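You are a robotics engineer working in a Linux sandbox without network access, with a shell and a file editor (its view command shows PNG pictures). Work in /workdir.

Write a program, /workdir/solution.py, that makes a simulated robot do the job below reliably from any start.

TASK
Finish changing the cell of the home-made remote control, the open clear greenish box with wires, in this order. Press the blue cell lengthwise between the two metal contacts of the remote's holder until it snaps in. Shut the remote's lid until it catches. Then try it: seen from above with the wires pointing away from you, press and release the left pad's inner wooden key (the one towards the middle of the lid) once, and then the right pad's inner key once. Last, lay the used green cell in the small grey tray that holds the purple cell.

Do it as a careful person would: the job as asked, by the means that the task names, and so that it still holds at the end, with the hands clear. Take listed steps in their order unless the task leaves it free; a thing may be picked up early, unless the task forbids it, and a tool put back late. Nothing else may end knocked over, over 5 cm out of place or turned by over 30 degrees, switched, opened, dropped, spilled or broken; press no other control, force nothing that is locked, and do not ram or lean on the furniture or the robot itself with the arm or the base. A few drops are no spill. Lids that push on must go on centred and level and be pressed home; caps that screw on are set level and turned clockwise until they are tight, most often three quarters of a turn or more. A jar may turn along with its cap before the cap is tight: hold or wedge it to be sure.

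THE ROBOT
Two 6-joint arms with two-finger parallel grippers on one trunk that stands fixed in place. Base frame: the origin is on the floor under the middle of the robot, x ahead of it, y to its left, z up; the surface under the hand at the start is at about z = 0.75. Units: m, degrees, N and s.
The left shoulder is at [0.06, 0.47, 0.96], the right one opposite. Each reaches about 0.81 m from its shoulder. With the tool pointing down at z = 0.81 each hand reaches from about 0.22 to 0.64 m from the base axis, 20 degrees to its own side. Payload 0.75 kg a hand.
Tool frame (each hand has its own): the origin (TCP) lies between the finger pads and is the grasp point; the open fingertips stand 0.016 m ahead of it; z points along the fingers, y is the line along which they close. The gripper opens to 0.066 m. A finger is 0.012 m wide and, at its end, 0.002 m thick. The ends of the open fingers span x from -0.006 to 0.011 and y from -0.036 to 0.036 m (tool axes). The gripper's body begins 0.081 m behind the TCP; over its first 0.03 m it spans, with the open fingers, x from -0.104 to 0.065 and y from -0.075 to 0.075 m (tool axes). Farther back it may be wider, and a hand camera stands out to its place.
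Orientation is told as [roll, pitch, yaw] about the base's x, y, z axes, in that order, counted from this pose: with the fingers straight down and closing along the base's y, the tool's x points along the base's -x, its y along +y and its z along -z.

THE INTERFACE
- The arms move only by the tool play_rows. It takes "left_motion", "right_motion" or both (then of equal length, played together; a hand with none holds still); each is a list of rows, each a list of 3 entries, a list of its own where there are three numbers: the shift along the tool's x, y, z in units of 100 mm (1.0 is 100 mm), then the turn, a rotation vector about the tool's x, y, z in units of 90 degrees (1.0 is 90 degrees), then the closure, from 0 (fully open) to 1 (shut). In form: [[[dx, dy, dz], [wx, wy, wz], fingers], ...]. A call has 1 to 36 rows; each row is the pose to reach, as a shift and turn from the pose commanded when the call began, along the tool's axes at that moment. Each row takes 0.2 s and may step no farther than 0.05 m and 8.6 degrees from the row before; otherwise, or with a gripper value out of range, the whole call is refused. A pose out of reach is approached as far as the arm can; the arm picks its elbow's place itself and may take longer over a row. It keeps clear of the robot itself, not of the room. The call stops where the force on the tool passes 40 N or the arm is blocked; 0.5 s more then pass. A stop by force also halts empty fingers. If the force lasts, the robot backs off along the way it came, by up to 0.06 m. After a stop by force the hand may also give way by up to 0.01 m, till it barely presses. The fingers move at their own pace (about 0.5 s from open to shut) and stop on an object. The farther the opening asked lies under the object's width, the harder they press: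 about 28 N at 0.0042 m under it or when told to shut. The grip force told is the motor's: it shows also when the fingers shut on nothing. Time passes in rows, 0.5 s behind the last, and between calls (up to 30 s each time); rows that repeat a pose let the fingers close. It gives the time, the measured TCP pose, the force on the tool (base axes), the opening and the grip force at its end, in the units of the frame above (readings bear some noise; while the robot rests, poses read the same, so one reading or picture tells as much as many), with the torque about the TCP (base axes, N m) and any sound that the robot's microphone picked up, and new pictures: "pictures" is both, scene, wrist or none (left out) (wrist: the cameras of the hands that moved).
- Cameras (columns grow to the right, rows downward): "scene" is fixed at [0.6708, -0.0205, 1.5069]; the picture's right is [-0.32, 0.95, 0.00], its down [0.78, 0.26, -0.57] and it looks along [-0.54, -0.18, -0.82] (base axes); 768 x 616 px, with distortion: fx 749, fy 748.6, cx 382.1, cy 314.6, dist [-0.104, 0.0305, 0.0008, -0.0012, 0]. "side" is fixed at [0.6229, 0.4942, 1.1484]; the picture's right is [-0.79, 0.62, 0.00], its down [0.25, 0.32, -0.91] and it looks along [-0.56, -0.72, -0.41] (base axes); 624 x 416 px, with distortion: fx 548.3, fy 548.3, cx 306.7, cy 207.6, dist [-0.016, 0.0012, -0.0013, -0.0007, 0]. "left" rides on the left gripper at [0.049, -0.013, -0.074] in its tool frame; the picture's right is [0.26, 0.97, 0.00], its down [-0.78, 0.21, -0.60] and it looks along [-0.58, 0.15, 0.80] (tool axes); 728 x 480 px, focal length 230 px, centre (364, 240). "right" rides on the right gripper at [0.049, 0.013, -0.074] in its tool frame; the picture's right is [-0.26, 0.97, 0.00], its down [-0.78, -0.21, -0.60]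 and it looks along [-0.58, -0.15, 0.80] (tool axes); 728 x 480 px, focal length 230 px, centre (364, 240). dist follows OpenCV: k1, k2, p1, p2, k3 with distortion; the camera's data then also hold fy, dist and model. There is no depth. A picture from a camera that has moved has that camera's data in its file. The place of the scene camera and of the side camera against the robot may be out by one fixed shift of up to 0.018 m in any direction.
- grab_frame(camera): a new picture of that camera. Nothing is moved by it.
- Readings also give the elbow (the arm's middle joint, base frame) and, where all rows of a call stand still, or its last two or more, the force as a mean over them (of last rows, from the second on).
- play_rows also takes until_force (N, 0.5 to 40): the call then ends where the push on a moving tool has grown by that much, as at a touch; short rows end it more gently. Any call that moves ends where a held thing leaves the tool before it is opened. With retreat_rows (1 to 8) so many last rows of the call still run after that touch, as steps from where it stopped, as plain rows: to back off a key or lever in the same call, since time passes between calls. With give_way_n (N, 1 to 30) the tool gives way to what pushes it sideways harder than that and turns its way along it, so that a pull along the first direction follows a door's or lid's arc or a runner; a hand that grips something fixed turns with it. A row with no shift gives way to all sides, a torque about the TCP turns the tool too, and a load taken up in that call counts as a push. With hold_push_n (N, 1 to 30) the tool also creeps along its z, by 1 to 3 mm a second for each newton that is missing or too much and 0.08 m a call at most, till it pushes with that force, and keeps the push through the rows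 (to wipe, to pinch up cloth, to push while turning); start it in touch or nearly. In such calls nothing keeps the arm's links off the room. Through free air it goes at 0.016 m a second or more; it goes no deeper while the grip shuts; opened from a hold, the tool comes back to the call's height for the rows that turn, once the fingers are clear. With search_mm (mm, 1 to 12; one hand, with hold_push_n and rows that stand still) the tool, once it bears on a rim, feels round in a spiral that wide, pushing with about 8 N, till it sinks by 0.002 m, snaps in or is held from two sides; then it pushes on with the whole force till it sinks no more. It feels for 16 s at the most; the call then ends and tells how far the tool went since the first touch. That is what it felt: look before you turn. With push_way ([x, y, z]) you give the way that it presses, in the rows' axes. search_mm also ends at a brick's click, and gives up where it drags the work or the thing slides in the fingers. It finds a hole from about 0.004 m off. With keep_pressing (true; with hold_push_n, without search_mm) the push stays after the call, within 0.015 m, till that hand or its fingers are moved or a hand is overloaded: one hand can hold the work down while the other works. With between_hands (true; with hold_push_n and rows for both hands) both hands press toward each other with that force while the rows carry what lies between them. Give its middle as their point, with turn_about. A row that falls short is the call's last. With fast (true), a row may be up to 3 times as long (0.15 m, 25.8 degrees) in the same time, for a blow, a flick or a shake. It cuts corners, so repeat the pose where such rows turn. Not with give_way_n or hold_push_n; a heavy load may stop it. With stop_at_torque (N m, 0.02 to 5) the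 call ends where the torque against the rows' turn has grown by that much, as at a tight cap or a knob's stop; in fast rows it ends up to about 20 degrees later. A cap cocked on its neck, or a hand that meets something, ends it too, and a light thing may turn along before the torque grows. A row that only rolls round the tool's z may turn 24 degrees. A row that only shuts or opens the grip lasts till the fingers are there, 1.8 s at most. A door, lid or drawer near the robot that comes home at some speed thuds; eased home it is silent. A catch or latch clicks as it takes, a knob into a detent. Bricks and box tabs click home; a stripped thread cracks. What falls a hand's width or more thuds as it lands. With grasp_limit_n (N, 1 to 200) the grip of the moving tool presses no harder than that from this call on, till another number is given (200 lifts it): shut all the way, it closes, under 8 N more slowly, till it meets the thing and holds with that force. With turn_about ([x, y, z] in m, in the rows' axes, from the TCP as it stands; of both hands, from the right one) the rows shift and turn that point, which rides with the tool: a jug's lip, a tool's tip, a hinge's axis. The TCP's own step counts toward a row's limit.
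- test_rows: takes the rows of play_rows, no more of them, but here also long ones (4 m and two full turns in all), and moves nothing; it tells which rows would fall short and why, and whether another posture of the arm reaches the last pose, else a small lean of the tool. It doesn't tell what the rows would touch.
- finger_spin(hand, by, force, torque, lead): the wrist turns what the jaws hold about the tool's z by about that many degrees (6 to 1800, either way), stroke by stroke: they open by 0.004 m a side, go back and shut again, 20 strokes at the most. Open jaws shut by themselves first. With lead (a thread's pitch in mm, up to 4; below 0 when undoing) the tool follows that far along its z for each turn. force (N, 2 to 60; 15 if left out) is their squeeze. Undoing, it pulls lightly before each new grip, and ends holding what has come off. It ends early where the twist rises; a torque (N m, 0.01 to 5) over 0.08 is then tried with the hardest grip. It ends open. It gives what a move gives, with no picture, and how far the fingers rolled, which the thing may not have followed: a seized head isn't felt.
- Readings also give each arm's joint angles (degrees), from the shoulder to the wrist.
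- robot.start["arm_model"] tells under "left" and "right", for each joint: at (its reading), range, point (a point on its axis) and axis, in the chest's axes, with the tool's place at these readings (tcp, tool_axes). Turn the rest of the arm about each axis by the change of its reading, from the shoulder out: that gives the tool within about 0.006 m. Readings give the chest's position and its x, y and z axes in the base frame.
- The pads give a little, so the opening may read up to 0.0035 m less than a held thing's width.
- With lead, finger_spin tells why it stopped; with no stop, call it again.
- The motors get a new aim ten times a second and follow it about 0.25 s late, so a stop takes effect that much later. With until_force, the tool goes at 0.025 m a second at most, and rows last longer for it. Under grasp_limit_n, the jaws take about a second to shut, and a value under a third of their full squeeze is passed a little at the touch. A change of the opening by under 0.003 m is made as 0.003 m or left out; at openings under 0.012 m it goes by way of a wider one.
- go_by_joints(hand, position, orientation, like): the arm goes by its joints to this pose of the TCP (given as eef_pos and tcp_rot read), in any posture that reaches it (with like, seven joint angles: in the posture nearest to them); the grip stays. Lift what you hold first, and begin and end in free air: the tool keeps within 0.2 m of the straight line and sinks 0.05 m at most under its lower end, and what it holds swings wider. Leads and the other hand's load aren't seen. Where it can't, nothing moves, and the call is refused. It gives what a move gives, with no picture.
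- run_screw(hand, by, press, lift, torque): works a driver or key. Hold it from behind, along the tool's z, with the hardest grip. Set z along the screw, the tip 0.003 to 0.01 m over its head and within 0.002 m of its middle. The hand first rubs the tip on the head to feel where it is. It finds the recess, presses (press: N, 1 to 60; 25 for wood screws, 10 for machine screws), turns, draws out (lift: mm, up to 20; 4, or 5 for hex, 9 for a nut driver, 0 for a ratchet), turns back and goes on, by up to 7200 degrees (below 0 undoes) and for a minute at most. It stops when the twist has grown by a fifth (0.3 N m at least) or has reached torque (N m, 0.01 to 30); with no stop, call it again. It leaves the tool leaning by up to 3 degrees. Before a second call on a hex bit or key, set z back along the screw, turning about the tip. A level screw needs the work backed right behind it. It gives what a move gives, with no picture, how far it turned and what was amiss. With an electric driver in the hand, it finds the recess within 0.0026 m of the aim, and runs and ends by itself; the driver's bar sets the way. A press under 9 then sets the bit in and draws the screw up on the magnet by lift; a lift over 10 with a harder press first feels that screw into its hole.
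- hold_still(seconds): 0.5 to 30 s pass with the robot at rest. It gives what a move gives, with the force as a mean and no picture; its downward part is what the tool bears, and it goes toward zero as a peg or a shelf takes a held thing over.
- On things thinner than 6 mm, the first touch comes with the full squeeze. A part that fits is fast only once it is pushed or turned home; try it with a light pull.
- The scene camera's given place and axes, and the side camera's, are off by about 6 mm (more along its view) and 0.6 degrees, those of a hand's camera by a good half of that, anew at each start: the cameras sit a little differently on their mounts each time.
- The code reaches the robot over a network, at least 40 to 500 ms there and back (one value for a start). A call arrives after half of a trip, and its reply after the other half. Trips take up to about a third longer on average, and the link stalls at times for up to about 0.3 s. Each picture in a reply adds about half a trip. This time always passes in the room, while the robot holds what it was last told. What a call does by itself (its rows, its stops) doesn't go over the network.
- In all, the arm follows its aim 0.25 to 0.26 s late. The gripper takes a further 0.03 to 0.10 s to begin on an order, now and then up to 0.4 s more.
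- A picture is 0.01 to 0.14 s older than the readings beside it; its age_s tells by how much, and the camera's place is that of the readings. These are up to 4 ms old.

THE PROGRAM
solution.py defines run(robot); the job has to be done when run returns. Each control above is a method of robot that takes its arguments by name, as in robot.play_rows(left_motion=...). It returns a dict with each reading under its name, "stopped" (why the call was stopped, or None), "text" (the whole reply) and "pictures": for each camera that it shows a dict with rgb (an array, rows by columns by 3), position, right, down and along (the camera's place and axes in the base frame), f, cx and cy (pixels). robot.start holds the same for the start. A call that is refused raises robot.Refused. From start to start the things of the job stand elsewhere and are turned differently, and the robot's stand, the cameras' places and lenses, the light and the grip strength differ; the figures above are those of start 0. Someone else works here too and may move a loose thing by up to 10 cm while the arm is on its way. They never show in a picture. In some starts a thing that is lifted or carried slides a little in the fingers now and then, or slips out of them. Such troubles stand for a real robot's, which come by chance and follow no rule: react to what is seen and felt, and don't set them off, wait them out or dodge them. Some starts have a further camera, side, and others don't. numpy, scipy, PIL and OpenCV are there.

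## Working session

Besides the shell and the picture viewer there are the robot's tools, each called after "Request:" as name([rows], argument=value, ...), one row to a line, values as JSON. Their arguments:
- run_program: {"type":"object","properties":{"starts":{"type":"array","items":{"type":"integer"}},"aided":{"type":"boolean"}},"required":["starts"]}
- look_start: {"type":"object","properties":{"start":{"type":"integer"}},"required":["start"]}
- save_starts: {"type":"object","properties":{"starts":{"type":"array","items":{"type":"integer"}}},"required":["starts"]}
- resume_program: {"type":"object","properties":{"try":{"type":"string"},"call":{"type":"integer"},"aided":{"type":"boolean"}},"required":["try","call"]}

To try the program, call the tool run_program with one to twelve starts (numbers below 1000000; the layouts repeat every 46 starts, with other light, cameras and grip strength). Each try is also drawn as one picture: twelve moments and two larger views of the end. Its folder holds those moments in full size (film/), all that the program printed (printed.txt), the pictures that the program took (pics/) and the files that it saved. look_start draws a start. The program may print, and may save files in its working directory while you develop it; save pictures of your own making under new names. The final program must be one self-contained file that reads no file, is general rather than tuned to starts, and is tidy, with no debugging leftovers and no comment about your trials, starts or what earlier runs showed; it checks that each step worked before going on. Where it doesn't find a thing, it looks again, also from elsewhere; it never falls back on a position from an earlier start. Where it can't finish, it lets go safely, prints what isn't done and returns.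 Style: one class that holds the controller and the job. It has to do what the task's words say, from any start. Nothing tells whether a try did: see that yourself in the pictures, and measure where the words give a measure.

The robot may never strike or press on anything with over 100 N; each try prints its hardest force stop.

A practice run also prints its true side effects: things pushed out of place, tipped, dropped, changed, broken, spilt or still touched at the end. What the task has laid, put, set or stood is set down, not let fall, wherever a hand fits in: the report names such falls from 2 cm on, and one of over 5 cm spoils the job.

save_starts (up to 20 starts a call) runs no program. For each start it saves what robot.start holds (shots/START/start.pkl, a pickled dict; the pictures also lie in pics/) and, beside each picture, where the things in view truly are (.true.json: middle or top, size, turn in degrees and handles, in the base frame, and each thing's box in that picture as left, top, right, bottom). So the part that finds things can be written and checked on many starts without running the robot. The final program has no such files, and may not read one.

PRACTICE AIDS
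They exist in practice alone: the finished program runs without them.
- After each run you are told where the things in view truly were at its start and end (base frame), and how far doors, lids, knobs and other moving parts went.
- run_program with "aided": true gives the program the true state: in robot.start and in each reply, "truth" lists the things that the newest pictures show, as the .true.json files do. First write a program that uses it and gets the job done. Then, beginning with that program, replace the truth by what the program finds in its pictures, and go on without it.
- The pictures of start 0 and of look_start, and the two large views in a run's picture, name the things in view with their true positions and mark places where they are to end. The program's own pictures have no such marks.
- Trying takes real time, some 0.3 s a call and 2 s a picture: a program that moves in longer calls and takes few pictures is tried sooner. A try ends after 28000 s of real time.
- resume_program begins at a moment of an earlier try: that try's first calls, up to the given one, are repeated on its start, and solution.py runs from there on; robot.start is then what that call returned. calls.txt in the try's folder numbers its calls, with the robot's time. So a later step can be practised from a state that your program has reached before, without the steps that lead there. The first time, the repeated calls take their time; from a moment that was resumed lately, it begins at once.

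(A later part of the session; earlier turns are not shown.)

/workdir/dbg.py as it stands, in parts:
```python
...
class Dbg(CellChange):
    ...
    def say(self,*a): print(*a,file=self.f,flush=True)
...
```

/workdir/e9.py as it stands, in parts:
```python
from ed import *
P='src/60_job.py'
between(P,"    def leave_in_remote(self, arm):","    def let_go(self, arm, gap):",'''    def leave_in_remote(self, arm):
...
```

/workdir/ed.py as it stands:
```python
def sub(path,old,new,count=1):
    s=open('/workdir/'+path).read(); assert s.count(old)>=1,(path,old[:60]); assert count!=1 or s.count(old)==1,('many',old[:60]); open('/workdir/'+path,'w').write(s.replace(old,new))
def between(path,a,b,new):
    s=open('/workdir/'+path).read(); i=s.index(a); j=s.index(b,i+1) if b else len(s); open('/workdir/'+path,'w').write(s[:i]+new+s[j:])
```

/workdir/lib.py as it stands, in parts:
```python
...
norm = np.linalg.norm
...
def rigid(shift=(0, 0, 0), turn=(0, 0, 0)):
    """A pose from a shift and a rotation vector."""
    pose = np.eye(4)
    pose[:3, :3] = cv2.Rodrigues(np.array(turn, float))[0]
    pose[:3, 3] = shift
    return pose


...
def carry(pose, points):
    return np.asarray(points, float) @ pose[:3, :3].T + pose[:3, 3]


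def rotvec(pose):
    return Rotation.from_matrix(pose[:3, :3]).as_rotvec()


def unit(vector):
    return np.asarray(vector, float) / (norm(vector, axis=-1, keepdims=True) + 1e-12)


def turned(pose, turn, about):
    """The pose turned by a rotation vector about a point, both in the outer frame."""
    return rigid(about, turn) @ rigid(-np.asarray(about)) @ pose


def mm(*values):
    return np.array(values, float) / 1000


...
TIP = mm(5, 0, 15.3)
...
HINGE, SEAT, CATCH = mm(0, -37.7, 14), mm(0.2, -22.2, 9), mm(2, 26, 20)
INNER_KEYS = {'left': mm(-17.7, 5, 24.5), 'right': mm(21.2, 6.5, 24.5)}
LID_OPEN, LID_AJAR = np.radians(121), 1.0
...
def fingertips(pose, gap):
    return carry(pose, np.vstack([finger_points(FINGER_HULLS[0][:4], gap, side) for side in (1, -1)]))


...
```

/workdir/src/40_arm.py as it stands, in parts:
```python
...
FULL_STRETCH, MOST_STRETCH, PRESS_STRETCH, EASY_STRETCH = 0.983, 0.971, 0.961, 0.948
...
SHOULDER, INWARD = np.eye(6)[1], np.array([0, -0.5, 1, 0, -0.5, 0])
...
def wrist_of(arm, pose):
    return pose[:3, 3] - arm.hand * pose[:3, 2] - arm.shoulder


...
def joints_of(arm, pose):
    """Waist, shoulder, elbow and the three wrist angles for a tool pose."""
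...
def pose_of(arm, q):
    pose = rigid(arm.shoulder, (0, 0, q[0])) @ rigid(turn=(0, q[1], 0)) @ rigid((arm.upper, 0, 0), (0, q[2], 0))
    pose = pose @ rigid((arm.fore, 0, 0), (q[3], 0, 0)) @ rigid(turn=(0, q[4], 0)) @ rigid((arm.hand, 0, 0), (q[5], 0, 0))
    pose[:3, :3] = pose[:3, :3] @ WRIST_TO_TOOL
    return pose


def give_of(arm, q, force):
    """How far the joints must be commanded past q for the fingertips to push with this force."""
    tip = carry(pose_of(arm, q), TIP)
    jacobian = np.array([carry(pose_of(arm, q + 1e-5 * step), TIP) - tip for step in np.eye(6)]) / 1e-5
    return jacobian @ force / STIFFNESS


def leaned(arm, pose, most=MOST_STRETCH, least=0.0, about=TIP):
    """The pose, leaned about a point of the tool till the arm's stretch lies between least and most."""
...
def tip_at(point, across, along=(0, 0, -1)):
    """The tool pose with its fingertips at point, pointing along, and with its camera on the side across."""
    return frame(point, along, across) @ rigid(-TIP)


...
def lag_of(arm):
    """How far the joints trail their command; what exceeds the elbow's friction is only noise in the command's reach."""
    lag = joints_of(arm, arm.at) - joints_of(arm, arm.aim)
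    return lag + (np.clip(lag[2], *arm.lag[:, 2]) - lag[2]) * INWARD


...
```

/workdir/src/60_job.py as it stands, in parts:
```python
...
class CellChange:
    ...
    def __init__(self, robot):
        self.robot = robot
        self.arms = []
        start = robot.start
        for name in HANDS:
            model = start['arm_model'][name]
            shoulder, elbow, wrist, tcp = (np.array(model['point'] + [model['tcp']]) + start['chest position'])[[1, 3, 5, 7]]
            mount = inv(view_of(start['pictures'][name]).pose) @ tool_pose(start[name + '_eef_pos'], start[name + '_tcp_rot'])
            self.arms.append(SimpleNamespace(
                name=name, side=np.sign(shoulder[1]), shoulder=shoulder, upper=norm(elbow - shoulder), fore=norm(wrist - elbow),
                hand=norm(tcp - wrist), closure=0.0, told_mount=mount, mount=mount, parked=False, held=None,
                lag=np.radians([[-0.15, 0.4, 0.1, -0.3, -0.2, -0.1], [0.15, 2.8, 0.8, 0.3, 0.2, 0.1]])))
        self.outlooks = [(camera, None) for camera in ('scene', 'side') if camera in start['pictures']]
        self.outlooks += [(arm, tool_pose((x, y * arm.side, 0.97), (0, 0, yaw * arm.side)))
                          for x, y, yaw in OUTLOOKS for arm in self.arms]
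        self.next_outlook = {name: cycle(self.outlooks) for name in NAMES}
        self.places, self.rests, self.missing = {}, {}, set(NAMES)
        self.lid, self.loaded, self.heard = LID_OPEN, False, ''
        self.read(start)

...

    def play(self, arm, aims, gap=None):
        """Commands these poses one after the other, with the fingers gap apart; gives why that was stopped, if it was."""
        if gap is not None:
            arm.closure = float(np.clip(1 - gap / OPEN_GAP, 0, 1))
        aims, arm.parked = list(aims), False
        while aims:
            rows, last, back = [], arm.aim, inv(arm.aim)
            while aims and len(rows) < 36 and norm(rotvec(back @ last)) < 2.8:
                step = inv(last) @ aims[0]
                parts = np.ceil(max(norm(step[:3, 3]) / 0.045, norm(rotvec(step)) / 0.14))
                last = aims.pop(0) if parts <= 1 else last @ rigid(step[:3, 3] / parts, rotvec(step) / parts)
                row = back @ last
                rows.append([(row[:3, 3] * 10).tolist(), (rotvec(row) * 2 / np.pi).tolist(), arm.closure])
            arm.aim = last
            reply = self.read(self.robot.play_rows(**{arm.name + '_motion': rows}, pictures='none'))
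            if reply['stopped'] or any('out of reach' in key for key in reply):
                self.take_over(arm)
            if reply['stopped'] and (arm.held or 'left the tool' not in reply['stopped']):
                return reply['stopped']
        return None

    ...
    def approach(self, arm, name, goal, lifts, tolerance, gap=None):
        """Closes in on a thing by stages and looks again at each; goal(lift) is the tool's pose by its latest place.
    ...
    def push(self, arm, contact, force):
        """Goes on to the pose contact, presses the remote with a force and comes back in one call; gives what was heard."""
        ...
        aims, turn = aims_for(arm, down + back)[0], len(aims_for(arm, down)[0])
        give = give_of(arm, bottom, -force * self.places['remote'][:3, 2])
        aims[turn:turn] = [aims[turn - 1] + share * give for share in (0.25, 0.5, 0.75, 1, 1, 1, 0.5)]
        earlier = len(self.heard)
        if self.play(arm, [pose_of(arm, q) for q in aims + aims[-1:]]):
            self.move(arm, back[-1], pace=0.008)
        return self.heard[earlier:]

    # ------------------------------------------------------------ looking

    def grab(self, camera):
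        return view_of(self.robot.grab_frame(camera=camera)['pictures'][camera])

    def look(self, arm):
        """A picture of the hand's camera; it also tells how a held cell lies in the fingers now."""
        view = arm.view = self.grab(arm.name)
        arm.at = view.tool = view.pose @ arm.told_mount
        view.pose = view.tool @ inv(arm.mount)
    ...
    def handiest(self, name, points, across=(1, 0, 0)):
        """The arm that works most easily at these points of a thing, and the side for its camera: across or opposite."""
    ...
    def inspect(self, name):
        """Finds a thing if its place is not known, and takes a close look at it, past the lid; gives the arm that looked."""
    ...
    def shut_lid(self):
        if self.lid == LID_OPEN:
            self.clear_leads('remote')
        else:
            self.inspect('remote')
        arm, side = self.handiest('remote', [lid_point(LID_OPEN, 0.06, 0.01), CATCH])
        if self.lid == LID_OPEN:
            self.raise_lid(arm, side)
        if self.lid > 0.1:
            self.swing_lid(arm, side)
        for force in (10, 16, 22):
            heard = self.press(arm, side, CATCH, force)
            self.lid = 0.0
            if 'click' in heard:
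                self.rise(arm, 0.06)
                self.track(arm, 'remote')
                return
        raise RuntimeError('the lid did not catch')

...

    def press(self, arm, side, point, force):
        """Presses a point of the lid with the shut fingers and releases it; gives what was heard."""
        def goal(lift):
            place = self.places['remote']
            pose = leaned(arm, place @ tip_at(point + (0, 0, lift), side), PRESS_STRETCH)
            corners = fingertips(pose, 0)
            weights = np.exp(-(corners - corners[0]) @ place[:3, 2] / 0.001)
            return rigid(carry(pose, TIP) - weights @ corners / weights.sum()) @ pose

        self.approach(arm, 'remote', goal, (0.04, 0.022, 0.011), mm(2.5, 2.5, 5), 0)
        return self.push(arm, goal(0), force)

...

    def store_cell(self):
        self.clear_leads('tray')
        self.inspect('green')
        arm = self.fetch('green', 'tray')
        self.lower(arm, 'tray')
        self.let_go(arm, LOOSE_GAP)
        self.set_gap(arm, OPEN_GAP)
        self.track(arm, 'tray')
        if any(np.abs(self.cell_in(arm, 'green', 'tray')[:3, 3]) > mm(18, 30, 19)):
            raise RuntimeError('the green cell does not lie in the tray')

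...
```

```bash
cd /workdir; cat src/40_arm*; cat x17.py; cat res.py; cat dbg.py; cat x1.py; cat build.sh
```

```text
# ---------------------------------------------------------------- arms

HANDS = ('left', 'right')
DOWN = np.diag([-1.0, 1.0, -1.0])
WRIST_TO_TOOL = np.array([[0, 0, 1.0], [0, 1, 0], [-1, 0, 0]])
FULL_STRETCH, MOST_STRETCH, PRESS_STRETCH, EASY_STRETCH = 0.983, 0.971, 0.961, 0.948
STRETCH_STEP, MOST_ROLL = 0.0022, 2.95
STIFFNESS = np.array([250.0, 246.0, 700.0, 115.0, 115.0, 115.0])
SHOULDER, INWARD = np.eye(6)[1], np.array([0, -0.5, 1, 0, -0.5, 0])


def tool_pose(position, angles):
    pose = rigid(position)
    pose[:3, :3] = Rotation.from_euler('xyz', angles, degrees=True).as_matrix() @ DOWN
    return pose


def wrist_of(arm, pose):
    return pose[:3, 3] - arm.hand * pose[:3, 2] - arm.shoulder


def stretch(arm, pose):
    return norm(wrist_of(arm, pose)) / (arm.upper + arm.fore)


def joints_of(arm, pose):
    """Waist, shoulder, elbow and the three wrist angles for a tool pose."""
    x, y, z = wrist_of(arm, pose)
    bend = np.arccos(np.clip((x * x + y * y + z * z - arm.upper ** 2 - arm.fore ** 2) / (2 * arm.upper * arm.fore), -1, 1))
    waist = np.arctan2(y, x)
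    pitch = np.arctan2(-z, np.hypot(x, y)) - np.arctan2(arm.fore * np.sin(bend), arm.upper + arm.fore * np.cos(bend))
    w = (rigid(turn=(0, 0, waist)) @ rigid(turn=(0, pitch + bend, 0)))[:3, :3].T @ pose[:3, :3] @ WRIST_TO_TOOL.T
    return np.array([waist, pitch, bend, np.arctan2(w[1, 0], -w[2, 0]), np.arccos(w[0, 0]), np.arctan2(w[0, 1], w[0, 2])])


def pose_of(arm, q):
    pose = rigid(arm.shoulder, (0, 0, q[0])) @ rigid(turn=(0, q[1], 0)) @ rigid((arm.upper, 0, 0), (0, q[2], 0))
    pose = pose @ rigid((arm.fore, 0, 0), (q[3], 0, 0)) @ rigid(turn=(0, q[4], 0)) @ rigid((arm.hand, 0, 0), (q[5], 0, 0))
    pose[:3, :3] = pose[:3, :3] @ WRIST_TO_TOOL
    return pose


def give_of(arm, q, force):
    """How far the joints must be commanded past q for the fingertips to push with this force."""
    tip = carry(pose_of(arm, q), TIP)
    jacobian = np.array([carry(pose_of(arm, q + 1e-5 * step), TIP) - tip for step in np.eye(6)]) / 1e-5
    return jacobian @ force / STIFFNESS


def leaned(arm, pose, most=MOST_STRETCH, least=0.0, about=TIP):
    """The pose, leaned about a point of the tool till the arm's stretch lies between least and most."""
    about = carry(pose, about)
    for _ in range(14):
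        excess = stretch(arm, pose) - np.clip(stretch(arm, pose), least, most)
        if abs(excess) < 1e-6:
            break
        pose = turned(pose, np.clip(3 * excess, -0.08, 0.08) * unit(np.cross(pose[:3, 2], wrist_of(arm, pose))), about)
    return pose


def reachable(arm, pose, most=EASY_STRETCH, about=TIP):
    """The pose, leaned and rolled back as far as the arm needs."""
    pose = leaned(arm, pose, most, about=about)
    roll = joints_of(arm, pose)[5]
    allowed = roll if abs(roll) < MOST_ROLL else np.copysign(MOST_ROLL, joints_of(arm, arm.at)[5])
    return pose @ rigid(turn=(0, 0, allowed - roll))


def tip_at(point, across, along=(0, 0, -1)):
    """The tool pose with its fingertips at point, pointing along, and with its camera on the side across."""
    return frame(point, along, across) @ rigid(-TIP)


def way_between(arm, start, goal, pace):
    """Poses along the straight way, with the wrist's roll kept inside its range."""
    roll = joints_of(arm, start)[5], joints_of(arm, goal)[5]
    count = int(max(norm(goal[:3, 3] - start[:3, 3]) / pace, abs(roll[1] - roll[0]) / 0.11,
                    norm(rotvec(inv(start) @ goal)) / 0.11)) + 1
    most = max(MOST_STRETCH, stretch(arm, start), stretch(arm, goal)) + 1e-6
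    poses = []
    for share in np.arange(1, count + 1) / count:
        between = start + share * (goal - start)
        pose = leaned(arm, frame(between[:3, 3], between[:3, 2], (-1, 0, 0)), most)
        poses.append(pose @ rigid(turn=(0, 0, roll[0] + share * (roll[1] - roll[0]) - joints_of(arm, pose)[5])))
    return poses


def way_through(arm, start, goals, pace):
    poses = [start]
    for goal in goals:
        poses += way_between(arm, poses[-1], goal, pace)
    return poses[1:]


def joint_way(arm, start, end, pace):
    """Poses on the way from one set of joint angles to another."""
    count = int(max(norm(pose_of(arm, end)[:3, 3] - pose_of(arm, start)[:3, 3]) / pace, np.abs(end - start).max() / 0.1)) + 1
    return [pose_of(arm, start + share * (end - start)) for share in np.arange(1, count + 1) / count]


def fine_way(arm, start, goal, span, pace, slack=0.002):
    """A short way that ends with the shoulder going down and the elbow opening, since the hand lands surely only then.

    For that the tool leans a little, if the stretch is near span already. A rise of the shoulder up to slack is left out.
    """
    onward = min(stretch(arm, start) + STRETCH_STEP, FULL_STRETCH)
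    span = onward if abs(span - onward) < 0.012 else span
    start, end = joints_of(arm, start), joints_of(arm, leaned(arm, goal, span, span))
    if end[1] > start[1] - slack:
        return joint_way(arm, start, np.where(SHOULDER, np.maximum(start, end), end), pace)
    above = end - 0.014 * SHOULDER + 0.012 * INWARD
    return joint_way(arm, start, above, pace) + joint_way(arm, above, end, pace / 2)


def lag_of(arm):
    """How far the joints trail their command; what exceeds the elbow's friction is only noise in the command's reach."""
    lag = joints_of(arm, arm.at) - joints_of(arm, arm.aim)
    return lag + (np.clip(lag[2], *arm.lag[:, 2]) - lag[2]) * INWARD


def aims_for(arm, poses):
    """Joint commands that take the tool through the poses, each joint led by the lag that it shows in its direction.

    Also gives how far each joint has gone since it last turned back.
    """
    q, lag = joints_of(arm, arm.at), lag_of(arm)
    travel, aims = np.zeros(6), []
    for pose in poses:
        step = joints_of(arm, pose) - q
        wanted = np.where(np.abs(step) > 6e-4, np.where(step > 0, *arm.lag), lag)
        if abs(wanted[1] - lag[1]) > 0.015:
            aims.append(q - wanted)
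        travel = np.where(travel * step > 0, travel + step, step)
        q, lag = q + step, wanted
        aims.append(q - lag)
    return aims, travel


RUNS={295:'028_start8',131:'028_start32',181:'028_start19'}
def scenario(robot,t):
    run=RUNS[min(RUNS,key=lambda k:abs(k-t))]
    J=resumed(robot,run,True,0.0); J.missing=set(NAMES)-set(J.places); arm=J.hand
    side=J.handiest('remote',list(INNER_KEYS.values()))[1]
    rng=np.random.default_rng(0); R={}
    def raw(qs,**k):
        back=inv(arm.aim); rows=[]
        for q in qs:
            last=pose_of(arm,q); row=back@last; rows.append([(row[:3,3]*10).tolist(),(rotvec(row)*2/np.pi).tolist(),1.0])
        e=len(J.heard)
        r=J.read(robot.play_rows(**{arm.name+'_motion':rows},pictures='none',**k)); arm.aim=last
        return J.heard[e:].count('click'),bool(r['stopped'])
    def goal_for(point,most,tilt=(0,0,0)):
        def goal(lift):
            place = J.places['remote']
            pose = place @ tip_at(point + (0, 0, lift), side); o=unit(wrist_of(arm,pose)*(1,1,0))
            pose = leaned(arm, turned(pose, tilt[0]*(rigid(turn=(0,0,tilt[1]))[:3,:3]@np.cross(o,(0,0,1))), carry(pose,TIP)), most)
            corners = fingertips(pose, 0)
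            weights = np.exp(-(corners - corners[0]) @ place[:3, 2] / 0.001)
            return rigid(carry(pose, TIP) - weights @ corners / weights.sum()) @ pose
        return goal
    home=J.places['remote'].copy(); rng=np.random.default_rng(t); D=[]
    def drag_back():
        d=(home-J.places['remote'])[:3,3]*(1,1,0)
        if norm(d)<0.015: return
        goal=goal_for(mm(2,5,20),0.95); J.approach(arm,'remote',goal,(0.03,0.012),mm(3,3,4),0)
        J.move(arm,goal(-0.004),pace=0.004); J.move(arm,leaned(arm,rigid(1.3*d)@goal(-0.004),0.95),pace=0.005)
        J.places['remote']=rigid(d)@J.places['remote']; J.rise(arm,0.07); J.inspect('remote')
    def press(pad):
        e,w,n,pre,most=0.35,rng.choice([-0.3,0.1]),rng.choice([4,9]),rng.choice([0,1]),0.955; a=np.radians(rng.choice([14,22,30])); phi=np.radians(rng.choice([-50,0,50]))
        goal=goal_for(INNER_KEYS[pad],most,(a,phi)); e0=len(J.heard)
        J.approach(arm,'remote',goal,(0.03,0.005+0.006*rng.random()+0.002*pre),mm(2.5,2.5,3),0)
        if D and 'moved' not in D[-1]: D[-1]['moved']=1e3*norm((J.places['remote']-D[-1]['place'])[:2,3])
        if pre: raw([joints_of(arm,arm.aim)+np.radians([0,0,0.5,0,-0.25,0])])
        early=J.heard[e0:].count('click')
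        contact=goal(0); first=joints_of(arm,arm.aim); q=joints_of(arm,arm.at)
        h=(carry(arm.at,TIP)-carry(contact,TIP))[2]
        way=np.array([0,1,e,0,w,0])
        rate=-(carry(pose_of(arm,q+1e-3*way),TIP)-carry(arm.at,TIP))[2]/1e-3
        last=first+way*(h/rate+give_of(arm,q,(0,0,-8))[1]*0.85+max(0,lag_of(arm)[1]-arm.lag[0,1]))
        j0=np.array(arm.joints); lag=np.degrees(joints_of(arm,arm.at)-first)
        c,lost=raw([first+(last-first)*(k+1)/n for k in range(n)])
        tip=1e3*(carry(inv(J.places['remote'])@arm.at,TIP)-carry(inv(J.places['remote'])@contact,TIP))
        dj=np.array(arm.joints)-j0; F=J.calls[-1]['r'][arm.name+'_force']
        if lost: J.take_over(arm)
        q=joints_of(arm,arm.aim); q[1]=joints_of(arm,arm.at)[1]-0.04-arm.lag[1,1]
        m,l2=raw([q,q],fast=True)
        if l2: J.take_over(arm)
        down=-np.degrees(contact[2,:2]); out=np.degrees(contact[:3,2]@unit(wrist_of(arm,contact)*(1,1,0)))
        D.append(dict(place=J.places['remote'],phi=round(np.degrees(phi)),a=round(np.degrees(a)),tx=down[0],ty=down[1],ax=abs(down[0]),ay=abs(down[1]),least=abs(down).min(),out=out,pad=pad,e=e,w=w,n=n,pre=pre,most=most,h=h*1e3,c=c,m=m,lost=lost,early=early,tip=tip,dj=dj,lag=lag,F=F,total=np.degrees((last-first)[1]),stretch=stretch(arm,contact),lean=np.degrees(np.arccos(-contact[2,2]))))
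        pickle.dump(D,open('presses.pkl','wb')); del J.pics[:]
    for k in range(80):
        for pad in ('left','right'):
            try: drag_back(); press(pad)
            except (RuntimeError,robot.Refused) as e: J.say('ERR',e); J.take_over(arm); J.rise(arm,HOVER); J.inspect('remote')

def resumed(robot,run,loaded,lid=LID_OPEN):
    """controller for a resumed try: camera mounts and lags from the earlier run's log"""
    global J
    now=robot.start; s=int(run.split('start')[-1]); L=pickle.load(open(f'/workdir/runs/{run}/log.pkl','rb'))
    fake=SimpleNamespace(start=pickle.load(open(f'/workdir/shots/{s}/start.pkl','rb')))
    J=Dbg(fake); J.robot=robot; J.read(now); J.loaded=loaded; J.lid=lid
    v=[v for v in L['pics'] if v.t<=now['t']+.01][-1]; J.places={**v.known,**v.found}; J.truth=dict(v.truth)
    for a,b in zip(J.arms,L['arms']):
        a.mount,a.lag=b.mount,b.lag; a.closure=1-a.opening/OPEN_GAP; a.parked=abs(a.at[1,3])>.4
        if v.cam==a.name and v.held: a.held=SimpleNamespace(**v.held); a.closure=1
        J.take_over(a)
    J.hand=next((a for a in J.arms if a.name==v.cam),None)
    return J
def run(robot):
    t=round(robot.start['t'])
    try: scenario(robot,t)
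    finally: J.say('END',J.t); J.save()


import pickle,sys,time,traceback,os
np.set_printoptions(precision=1,suppress=True,linewidth=200)
class Dbg(CellChange):
    def __init__(self,robot):
        self.pics=[]; self.calls=[]; self.truth={}; self.f=open('log.txt','w'); self.stack=[]; self.t=0; self.t0=time.time(); self.moving='blue'
        super().__init__(robot); self.note(robot.start)
    @property
    def tag(self): return self.stack[-1] if self.stack else ''
    def say(self,*a): print(*a,file=self.f,flush=True)
    def note(self,reply):
        for t in reply.get('truth') or []:
            n=t['name']
            if n=='lithium cell':
                c=np.array(t['centre']); known={k:norm(c-self.truth[k]['centre']) for k in ('blue','green','purple') if k in self.truth}
                n=next((k for k,d in known.items() if d<0.003),None)
                if n is None and 'purple' not in self.truth and t['tilt']>5 and c[1]>0.03 and abs(t['yaw']+89)<3 and c[2]<0.765: n='purple'
                if n is None: n='blue' if ('blue' not in self.truth and t['yaw']==-90) else 'green' if 'green' not in self.truth else self.moving
            if 'centre' in t: self.truth[n]=t
    def read(self,reply):
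        super().read(reply); self.t=reply['t']
        self.calls.append(dict(tag=self.tag,t=reply['t'],arms={a.name:(a.at,getattr(a,'aim',None),a.opening) for a in self.arms},r={k:v for k,v in reply.items() if k not in('pictures','truth','arm_model')}))
        extra=[k for k in reply if not k.startswith(('left_','right_','chest','arm_model')) and k not in('t','stopped','text','pictures','truth') and 'joints allow' not in k]
        if reply.get('stopped') or extra: self.say('  !!',reply['t'],reply.get('stopped'),{k:reply[k] for k in extra})
        return reply
    def grab(self,camera):
        reply=self.robot.grab_frame(camera=camera); self.note(reply); v=view_of(reply['pictures'][camera])
        if reply.get('heard'): self.say('  !! heard at grab',reply['heard'])
        v.cam=camera; v.tag=self.tag; v.truth=dict(self.truth); v.n=len(self.pics); v.found={}; v.lid=self.lid; v.loaded=self.loaded; v.known={k:p for k,p in self.places.items() if k not in self.missing}; v.t=self.t
        for a in self.arms:
            if a.name==camera: v.mount=a.mount; v.opening=a.opening; v.held=a.held and dict(vars(a.held))
        self.pics.append(v)
        if len(self.pics)>3: self.pack(len(self.pics)-4)
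        return v
    def pack(self,n):
        v=self.pics[n]
        if v.rgb.ndim==3: self.pics[n]=SimpleNamespace(**{**vars(v),'rgb':cv2.imencode('.png',v.rgb.astype(np.uint8))[1],'free':cv2.imencode('.png',v.free.astype(np.uint8))[1]})
    def follow(self,arm,goals,*a,**k):
        super().follow(arm,goals,*a,**k); g=goals[-1]; e=(arm.at[:3,3]-g[:3,3])*1e3
        if norm(e)>3 or VERBOSE or self.tag in('insert',): self.say('     move',arm.name,self.t,len(goals),'err',e,'str %.3f'%stretch(arm,g),'lean %.0f'%np.degrees(np.arccos(-g[2,2])))
    def true_of(self,name):
        t=self.truth.get({'remote':'remote control','tray':'cell tray'}.get(name,name))
        if t is None: return None
        return rigid(t['centre'] if name in HUES else [*t['centre'][:2],t['foot_top_z'][0]],[0,0,np.radians(t['yaw'])])
    def find(self,view,name):
        known=None if name in self.missing else self.places[name]; t0=time.time(); del SCORES[:]; ok=super().find(view,name); o=f'   {view.n} {view.cam} {name} {SCORES[:1]+SCORES[1:][-1:]} {time.time()-t0:.1f}s'
        if not ok: self.say(o,'NOT FOUND'); return ok
        P=view.found[name]=self.places[name]; T=self.true_of(name)
        if known is not None: o+=f' d{(P[:3,3]-known[:3,3])*1e3}'
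        else: o+=f' at{P[:3,3]*1e3}'
        if T is not None and (known is None or norm(P[:3,3]-T[:3,3])>.025): o+=f' vs true{(P[:3,3]-T[:3,3])*1e3}'
        if hasattr(view,'tool'):
            o+=f' tip{carry(inv(P)@view.tool,TIP)*1e3}'
            h=next(a.held for a in self.arms if a.name==view.cam)
            if h and name not in HUES:
                C=inv(P)@view.tool@h.cell; o+=f' cell{C[:3,3]*1e3} {C[1:3,0]*57.3}'
                if T is not None and h.colour in self.truth: o+=f" true{carry(inv(T),self.truth[h.colour]['centre'])*1e3}"
        if name=='remote' and T is not None and 'remote control lid' in self.truth: o+=f" lid {self.truth['remote control lid']['now']:.0f} rc {np.round(T[:2,3]*1e3).astype(int)} {self.truth['remote control']['yaw']:.0f}"
        self.say(o); return ok
    def check_grip(self,arm,view):
        self.moving=arm.held.colour; del SCORES[:]; super().check_grip(arm,view); c=view.inhand=arm.held.cell
        if VERBOSE or len(SCORES)>1 or self.tag=='pick': self.say('     held',view.n,SCORES,arm.opening,(c[:3,3]-TIP)*1e3,'%.1f'%(c[2,0]*57.3),'taken',(arm.held.taken[:3,3]-TIP)*1e3,'%.1f'%(arm.held.taken[2,0]*57.3))
    def cell_in(self,arm,colour,name):
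        C=super().cell_in(arm,colour,name); T=self.true_of(name)
        self.say('   cell_in',C[:3,3]*1e3,C[:3,0]*57.3,*(('true',carry(inv(T),self.truth[colour]['centre'])*1e3,self.truth[colour]['tilt']) if T is not None and colour in self.truth else ())); return C
    def measure_cell(self,arm):
        C=super().measure_cell(arm); self.say('   measured',SCORES[-1],C[:3,3]*1e3,C[:3,0]*57.3); return C
    def push(self,arm,contact,force):
        h=super().push(arm,contact,force); self.say('   push',force,repr(h),'lean %.0f'%np.degrees(np.arccos(-contact[2,2]))); return h
    def pick(self,colour,costs):
        i,k=np.unravel_index(costs.argmin(),costs.shape); g=GRIPS[k]; self.moving=colour
        c,r=easiest_roll(self.arms[i],self.places[colour],g,PICK_GAP,self.obstacles())
        self.say('   plan',HANDS[i],'total %.1f here %.1f'%(costs.min(),c),'side',np.sign(g[0,0]),'off %.0f pitch %.0f roll %.0f'%(carry(g,TIP)[0]*1e3,g[0,2]*57.3,r*57.3))
        return super().pick(colour,costs)
    def attempt(self,step):
        def logged():
            try: return step()
            except Exception as e:
                self.say('SETBACK',self.t,repr(e))
                if not isinstance(e,RuntimeError): self.say(traceback.format_exc())
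                raise
        return super().attempt(logged)
    def save(self):
        for n in range(len(self.pics)): self.pack(n)
        pickle.dump(dict(pics=self.pics,calls=self.calls,arms=self.arms),open('log.pkl','wb'))
VERBOSE=False
SCORES=[]
def _spy(f):
    def g(*a,**k):
        r=f(*a,**k); SCORES.append(round(float(r[1]),2)); return r
    return g
align,search,fit_cell=_spy(align),_spy(search),_spy(fit_cell)
def _wrap(name):
    inner=getattr(Dbg,name)
    def method(self,*a,**k):
        self.stack.append(name); self.say(' '*(len(self.stack)-1)+name,*[x if isinstance(x,(str,int,float)) else x.name for x in a if isinstance(x,(str,int,float,SimpleNamespace))],'t=%.0f/%.0f'%(self.t,time.time()-self.t0))
        try: return inner(self,*a,**k)
        finally: self.stack.pop()
    setattr(Dbg,name,method)
for _n in 'pull_lead uncover_cell calibrate survey inspect find_plus_end pick lower insert let_go leave_in_remote set_down press_cell raise_lid swing_lid press try_key recover'.split(): _wrap(_n)
_gl=groove_lead
def groove_lead(view,cell):
    r=_gl(view,cell); J.say('     groove',view.n,'axis',cell[:2,0],'%.2f'%r); return r
def run(robot):
    global J
    J=Dbg(robot)
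    try: main(J) if 'main' in globals() else J.run()
    finally: J.say('END',J.t,round(time.time()-J.t0),len(J.pics)); J.save()
_sc=Dbg.shift_cell
def shift_cell(self,arm,grip,slide,height,turn):
    c=_sc(self,arm,grip,slide,height,turn); T=self.true_of('remote'); tr=carry(inv(T),self.truth['blue']['centre'])*1e3 if T is not None and 'blue' in self.truth else np.zeros(3)
    self.say('   HELD%+.1f'%(slide*1e3),'%.1f,%.1f,%.1f'%tuple((c[:3,3]-(0,SEAT[1],0))*1e3),'%.0fd'%(c[2,0]*57.3),'tip%.0f'%(1e3*fingertips(inv(self.places['remote'])@arm.at,arm.opening)[:,2].min()),'T%.1f,%.0f'%(tr[0],tr[2])); return c
Dbg.shift_cell=shift_cell
_lo=leads_over
def leads_over(*a):
    r=_lo(*a)
    if len(r): J.say('   LEADS',len(r),r.min(0)[:2]*1e3,r.max(0)[:2]*1e3)
    return r
_cf=Dbg.comes_free
def comes_free(self,arm):
    p=self.places['remote']; r=_cf(self,arm); self.say('   FREE',r,'%.1f'%(1e3*(carry(inv(p)@self.places['remote'],SEAT)[2]-SEAT[2]))); return r
Dbg.comes_free=comes_free
#!/bin/bash
cd /workdir; cat src/*.py > lib.py; if [ -n "$1" ]; then cat lib.py "$@" > solution.py; else cp lib.py solution.py; fi; python -m py_compile solution.py
```

```bash
cd /workdir; cat ed.py; cat src/38_models.py | head -60; cat src/10_geometry.py | sed -n 1,56p; cat pa.py; cat dg.sh
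```

```text
def sub(path,old,new,count=1):
    s=open('/workdir/'+path).read(); assert s.count(old)>=1,(path,old[:60]); assert count!=1 or s.count(old)==1,('many',old[:60]); open('/workdir/'+path,'w').write(s.replace(old,new))
def between(path,a,b,new):
    s=open('/workdir/'+path).read(); i=s.index(a); j=s.index(b,i+1) if b else len(s); open('/workdir/'+path,'w').write(s[:i]+new+s[j:])
KEY, LID_EDGE, LID_HAZE, BLUE = (210, 176, 124), (160, 162, 140), (94, 94, 72), (35, 96, 190)
KEYS = ((-24, -13.4, -4.2, 14), (17.4, 27, -2.1, 15), (-40.7, -23.3, 13.8, 24.7), (26.8, 43.7, 15.4, 25.2),
        (-40.8, -23.9, -12.8, -2.7), (26.1, 42.1, -12.2, -2.8), (-52.1, -41.5, -1, 14.4), (43.1, 52.6, -2.6, 14.4))
LID_PARTS = parts_of([(*key, 24, 24.6, KEY, None) for key in KEYS], [
    (0.7, LID_EDGE, rim_of(-49.2, 47.3, -37.1, 32.9, 19.3)), (0.6, LID_EDGE, rim_of(-45.9, 47.3, -33.7, 29.8, 19.9)),
    *[(0.7, LID_EDGE, [(x, -35, 20), (x, 31.5, 20)]) for x in (-16.2, -13.4, 16.3)]])
CELL_PARTS = parts_of([], [(11.6, BLUE, [(-23.9, -22.3, 10.4), (22.7, -22.3, 10.4)])])

TRAY_RIM, TRAY_WALL, TRAY_FLOOR = (153, 163, 166), (76, 81, 85), (116, 125, 126)
PURPLE, PRINT, PURPLE_AT = (140, 92, 195), (199, 181, 220), mm(0, 24.5, 11.2)
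TRAYS = [model_of(  # the purple cell may lie anywhere along its slot
    box_corners(-46, 46, -41, 41, 0, 14),
    parts_of([(-41.7, 41.7, -37.8, 37.8, 0, 2.6, TRAY_WALL, None), (-38, 38, -26.8, 26.8, 0, 2.9, TRAY_FLOOR, None)],
             [*[(2.7, TRAY_RIM, [(-37.2, y, 7.7), (37.2, y, 7.7)]) for y in (-11.3, 11.3)],
              (12.8, PURPLE, [(x - 22.8, 24.5, 11.2), (x + 21.7, 24.5, 11.2)])]),
    parts_of([], [(2.5, TRAY_RIM, rim_of(-40.5, 40.5, -35.6, 35.6, 13, 9.3)),
                  *[(1.9, PRINT, [(x - 14.6, y, 15.5), (x + 15.4, y, 15.5)]) for y in (22.7, 28)]])) for x in (0, -10, 10)]

HINGE, SEAT, CATCH = mm(0, -37.7, 14), mm(0.2, -22.2, 9), mm(2, 26, 20)
INNER_KEYS = {'left': mm(-17.7, 5, 24.5), 'right': mm(21.2, 6.5, 24.5)}
LID_OPEN, LID_AJAR = np.radians(121), 1.0
LID_DEPTH, LID_THICKNESS, LID_SHADOW = mm(70.7, 6, 98)
TIP_FLOOR, LAID_HEIGHT, DIP = 0.0118, 0.0152, np.radians(13)

# The ridges that no lead may cross, the point from which a lead is drawn away, how far inside its crossings it is
# pinched (as a share of their distance), and the fingers' height and widest gap for that.
CLEARINGS = {
    'remote': SimpleNamespace(
        ridges=[mm((x, y, 14), (to_x, to_y, 14)) for x, y, to_x, to_y in (
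            (-48.7, -34, -48.7, 30), (-46, 32, -8, 32), (10, 32, 45, 32), (47.3, 30, 47.3, -34))],
        source=mm(0, -15, 14), inward=0.3, height=0.0155, gap=0.062),
    'tray': SimpleNamespace(
        ridges=[mm((-27, y, 8), (27, y, 8)) for y in (-11.3, 11.3)], source=mm(0, 0, 8), inward=0, height=0.01, gap=0.025)}

# Where a cell is brought: its places, the heights above them at which the hand looks again, how far it keeps from the
# lid while it is high, how near it has to come, how low the fingers may go, and how far they open.
BERTHS = {
    'remote': SimpleNamespace(
        places=[rigid(SEAT + mm(0, 0, 12))], lifts=mm(22, 12, 5, 0), lead=mm(0, 20, 0),
        tolerance=mm(2, 1.6, 1.4), floor=0.012, gap=0.019),
    'tray': SimpleNamespace(
        places=[rigid(mm(0, -0.5, 12), (0, 0, yaw)) for yaw in (0, np.pi)], lifts=mm(28, 14, 0), lead=0,
        tolerance=mm(5, 2.5, 3), floor=0, gap=0.019)}


def on_holder(cell):
    """Whether a cell (remote's frame) can be pressed home; with one end on top of a contact it would wedge."""
    return cell[0, 0] > 0.96 and abs(cell[2, 0]) < 0.15 and all(np.abs(cell[:3, 3] - SEAT) < mm(5, 4, 13))


def leads_over(view, place, ridges):
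    """Points where a lead lies across these pale ridges of a thing; it shows as a dark or coloured gap in them."""
    gaps, lines = [], [np.linspace(a, b, int(norm(b - a) / 0.0005)) for a, b in ridges]
    for points in lines:
        across = np.outer(mm(-0.8, -0.4, 0, 0.4, 0.8), np.cross((0, 0, 1), unit(points[-1] - points[0])))
        pixels = project(view, carry(inv(view.pose) @ place, points[:, None] + across))
        pale = uniform_filter1d(sample(view.rgb[..., :2].min(2), pixels).max(1), 5)
        gaps.append(np.c_[points, pale][sample(view.free, pixels).min(1) > 0.99])
    gaps = np.vstack(gaps)
    return gaps[gaps[:, 3] < 0.52 * np.median(gaps[:, 3]), :3]
from colorsys import rgb_to_hsv
from itertools import cycle, islice
from types import SimpleNamespace

import cv2
import numpy as np
from scipy.ndimage import map_coordinates, uniform_filter1d
from scipy.spatial import ConvexHull, cKDTree
from scipy.spatial.transform import Rotation

inv = np.linalg.inv
norm = np.linalg.norm

TABLE = 0.75
WORK_AREA = ((0.17, 0.78), (-0.42, 0.42))


# ---------------------------------------------------------------- poses (4x4, metres, radians)

def rigid(shift=(0, 0, 0), turn=(0, 0, 0)):
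    """A pose from a shift and a rotation vector."""
    pose = np.eye(4)
    pose[:3, :3] = cv2.Rodrigues(np.array(turn, float))[0]
    pose[:3, 3] = shift
    return pose


def frame(origin, z, x):
    """The pose with this z axis whose x axis lies nearest to x."""
    pose = rigid(origin)
    y = unit(np.cross(z, x))
    pose[:3, :3] = np.array([np.cross(y, unit(z)), y, unit(z)]).T
    return pose


def carry(pose, points):
    return np.asarray(points, float) @ pose[:3, :3].T + pose[:3, 3]


def rotvec(pose):
    return Rotation.from_matrix(pose[:3, :3]).as_rotvec()


def unit(vector):
    return np.asarray(vector, float) / (norm(vector, axis=-1, keepdims=True) + 1e-12)


def turned(pose, turn, about):
    """The pose turned by a rotation vector about a point, both in the outer frame."""
    return rigid(about, turn) @ rigid(-np.asarray(about)) @ pose


def mm(*values):
    return np.array(values, float) / 1000


import pickle,sys,glob,numpy as np
D=[dict(d,run=r) for r in sys.argv[1:] for f in glob.glob(f'runs/{r}*/presses.pkl') for d in pickle.load(open(f,'rb'))]
print(len(D),'early',sum(d['early']>0 for d in D),'lost',sum(d['lost'] for d in D),'none',sum(d['c']==0 for d in D),'release',sum(d['m']>0 for d in D))
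D=[d for d in D if d['c'] and not d['early']]
for d in D: d.setdefault('moved',0)
def tab(name,f,bins=None):
    v=np.array([f(d) for d in D]); b=np.array([d['c']>2 for d in D])
    if bins: 
        ed=np.quantile(v,np.linspace(0,1,bins+1)); k=np.clip(np.searchsorted(ed,v,'right')-1,0,bins-1)
        print(name,' '.join('[%.2f) %d/%d'%(ed[i],b[k==i].sum(),(k==i).sum()) for i in range(bins)))
    else: print(name,' '.join('%s: %d/%d'%(x,b[v==x].sum(),(v==x).sum()) for x in sorted(set(v))))
for k in D[0]:
    if np.ndim(D[0][k])==0 and k not in('c','m','early','lost'): tab(k,lambda d:d[k],4 if len({d[k] for d in D})>9 else None)
tab('speed',lambda d:d['total']/d['n']*50,5)
for n,i in(('dsh',1),('del',3),('dwr',5)): tab(n,lambda d:d['dj'][i],4)
for n,i in(('lagsh',1),('lagel',2),('lagwr',4)): tab(n,lambda d:d['lag'][i],4)
for i in range(3): tab('tip%d'%i,lambda d:d['tip'][i],4)
tab('Fz',lambda d:d['F'][2],4)
python lg.py $1 "${2:-HELD|FREE|measured|push (12|17|22|27) |SETBACK|END|LEADS|!!.*force|Error}" | sed -E 's/stopped in row [0-9]* \([a-z]* hand\): the force on the tool passed its limit at ([0-9]+) N[^;]*/F\1 /g; s/RuntimeError//g; s/measured ([0-9.]+) \[ ?/M\1[/g; s/HELD//g; s/ lean / L/g' | cut -c1-${3:-1300}
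```

```bash
cd /workdir; python3 - <<'EOF'
from ed import *
p='src/60_job.py'
sub(p,'''    def play(self, arm, aims, gap=None):''','''    def play(self, arm, aims, gap=None, fast=False):''')
sub(p,'''parts = np.ceil(max(norm(step[:3, 3]) / 0.045, norm(rotvec(step)) / 0.14))''','''parts = np.ceil(max(norm(step[:3, 3]) / 0.045, norm(rotvec(step)) / 0.14) / (3 if fast else 1))''')
sub(p,'''**{arm.name + '_motion': rows}, pictures='none'))''','''**{arm.name + '_motion': rows}, pictures='none', fast=fast))''')
sub(p,'''        self.lid, self.loaded, self.heard = LID_OPEN, False, \'\'
''','''        self.lid, self.loaded, self.heard, self.heard_before = LID_OPEN, False, '', {}
''')
sub(p,'''    # ------------------------------------------------------------ looking
''','''    def tap(self, arm, contact, force):
        """Presses a key from just above it in one even stroke and lifts off it at once, so that it switches only once."""
        self.play(arm, [pose_of(arm, joints_of(arm, arm.aim) + 0.009 * TAUT)])
        first, q, tip = joints_of(arm, arm.aim), joints_of(arm, arm.at), carry(arm.at, TIP)
        sink = (tip - carry(pose_of(arm, q + 1e-3 * STROKE), TIP))[2] / 1e-3
        play = max(0, lag_of(arm)[1] - arm.lag[0, 1])
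        length = (tip - carry(contact, TIP))[2] / sink + give_of(arm, q, (0, 0, -force))[1] + play
        self.play(arm, [pose_of(arm, first + share * length * STROKE) for share in (0.25, 0.5, 0.75, 1)])
        lifted = np.where(SHOULDER, joints_of(arm, arm.at) - arm.lag[1] - 0.04, joints_of(arm, arm.aim))
        self.play(arm, [pose_of(arm, lifted)] * 2, fast=True)

    # ------------------------------------------------------------ looking
''')
sub(p,'''            heard = self.press(arm, side, CATCH, force)
''','''            heard = self.push(arm, self.point_at(arm, side, CATCH, 0, (0.04, 0.022, 0.011)), force)
''')
between(p,'    def press(self, arm, side, point, force):','    def store_cell(self):','''    def point_at(self, arm, side, point, slant, lifts):
        """Brings the lowest corner of the shut fingers over a point of the lid; gives the pose in which it would touch.

        The fingers slant that much away from the shoulder.
        """
        def goal(lift):
            place = self.places['remote']
            pose = place @ tip_at(point + (0, 0, lift), side)
            pose = turned(pose, slant * unit(np.cross(wrist_of(arm, pose), (0, 0, 1))), carry(pose, TIP))
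            pose = leaned(arm, pose, TAP_STRETCH if slant else PRESS_STRETCH)
            corners = fingertips(pose, 0)
            weights = np.exp(-(corners - corners[0]) @ place[:3, 2] / 0.001)
            return rigid(carry(pose, TIP) - weights @ corners / weights.sum()) @ pose

        self.approach(arm, 'remote', goal, lifts, mm(2.5, 2.5, 3 if slant else 5), 0)
        return goal(0)

    def try_key(self, pad):
        """Presses a pad's inner key till it has clicked, and never after that."""
        earlier = self.heard_before.setdefault(pad, len(self.heard))
        for force in (7, 11, 15):
            if 'click' not in self.heard[earlier:]:
                if 'remote' in self.missing:
                    self.inspect('remote')
                arm, side = self.handiest('remote', list(INNER_KEYS.values()))
                contact = self.point_at(arm, side, INNER_KEYS[pad], TAP_SLANT, (0.03, 0.009))
            if 'click' not in self.heard[earlier:]:
                self.tap(arm, contact, force)
        if 'click' not in self.heard[earlier:]:
            raise RuntimeError('the key did not click')

''')
p='src/40_arm.py'
sub(p,'''FULL_STRETCH, MOST_STRETCH, PRESS_STRETCH, EASY_STRETCH = 0.983, 0.971, 0.961, 0.948
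''','''FULL_STRETCH, MOST_STRETCH, PRESS_STRETCH, TAP_STRETCH, EASY_STRETCH = 0.983, 0.971, 0.961, 0.955, 0.948
''')
sub(p,'''SHOULDER, INWARD = np.eye(6)[1], np.array([0, -0.5, 1, 0, -0.5, 0])
''','''SHOULDER, INWARD = np.eye(6)[1], np.array([0, -0.5, 1, 0, -0.5, 0])
TAUT, STROKE, TAP_SLANT = np.array([0, 0, 1, 0, -0.5, 0]), np.array([0, 1, 0.35, 0, -0.3, 0]), np.radians(20)
''')
sub('dbg.py',"raise_lid swing_lid press try_key","raise_lid swing_lid point_at try_key")
sub('dbg.py',"    def pick(self,colour,costs):","""    def tap(self,arm,contact,force):
        e=len(self.heard); super().tap(arm,contact,force); self.say('   TAP',force,self.heard[e:].count('click'),'lean %.0f'%np.degrees(np.arccos(-contact[2,2])))
    def pick(self,colour,costs):""")
sub('dg.sh','HELD|FREE|','HELD|FREE|TAP|')
EOF
./build.sh dbg.py x1.py; cat lg.py
```

```text
import sys,glob,re
# short digest of logs: python lg.py 010 [pattern]
pat=re.compile(sys.argv[2] if len(sys.argv)>2 else r'SETBACK|END|groove|measured|push|plan|NOT FOUND|!!.*(force|block|reach|thud|left)|Error')
for d in sorted(glob.glob(f'runs/{sys.argv[1]}*')):
    print('==',d[5:]); out=[l.strip()[:130] for l in open(d+'/log.txt') if pat.search(l)]
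    print(' ; '.join(re.sub(r'\s+',' ',l) for l in out[:45]))
```

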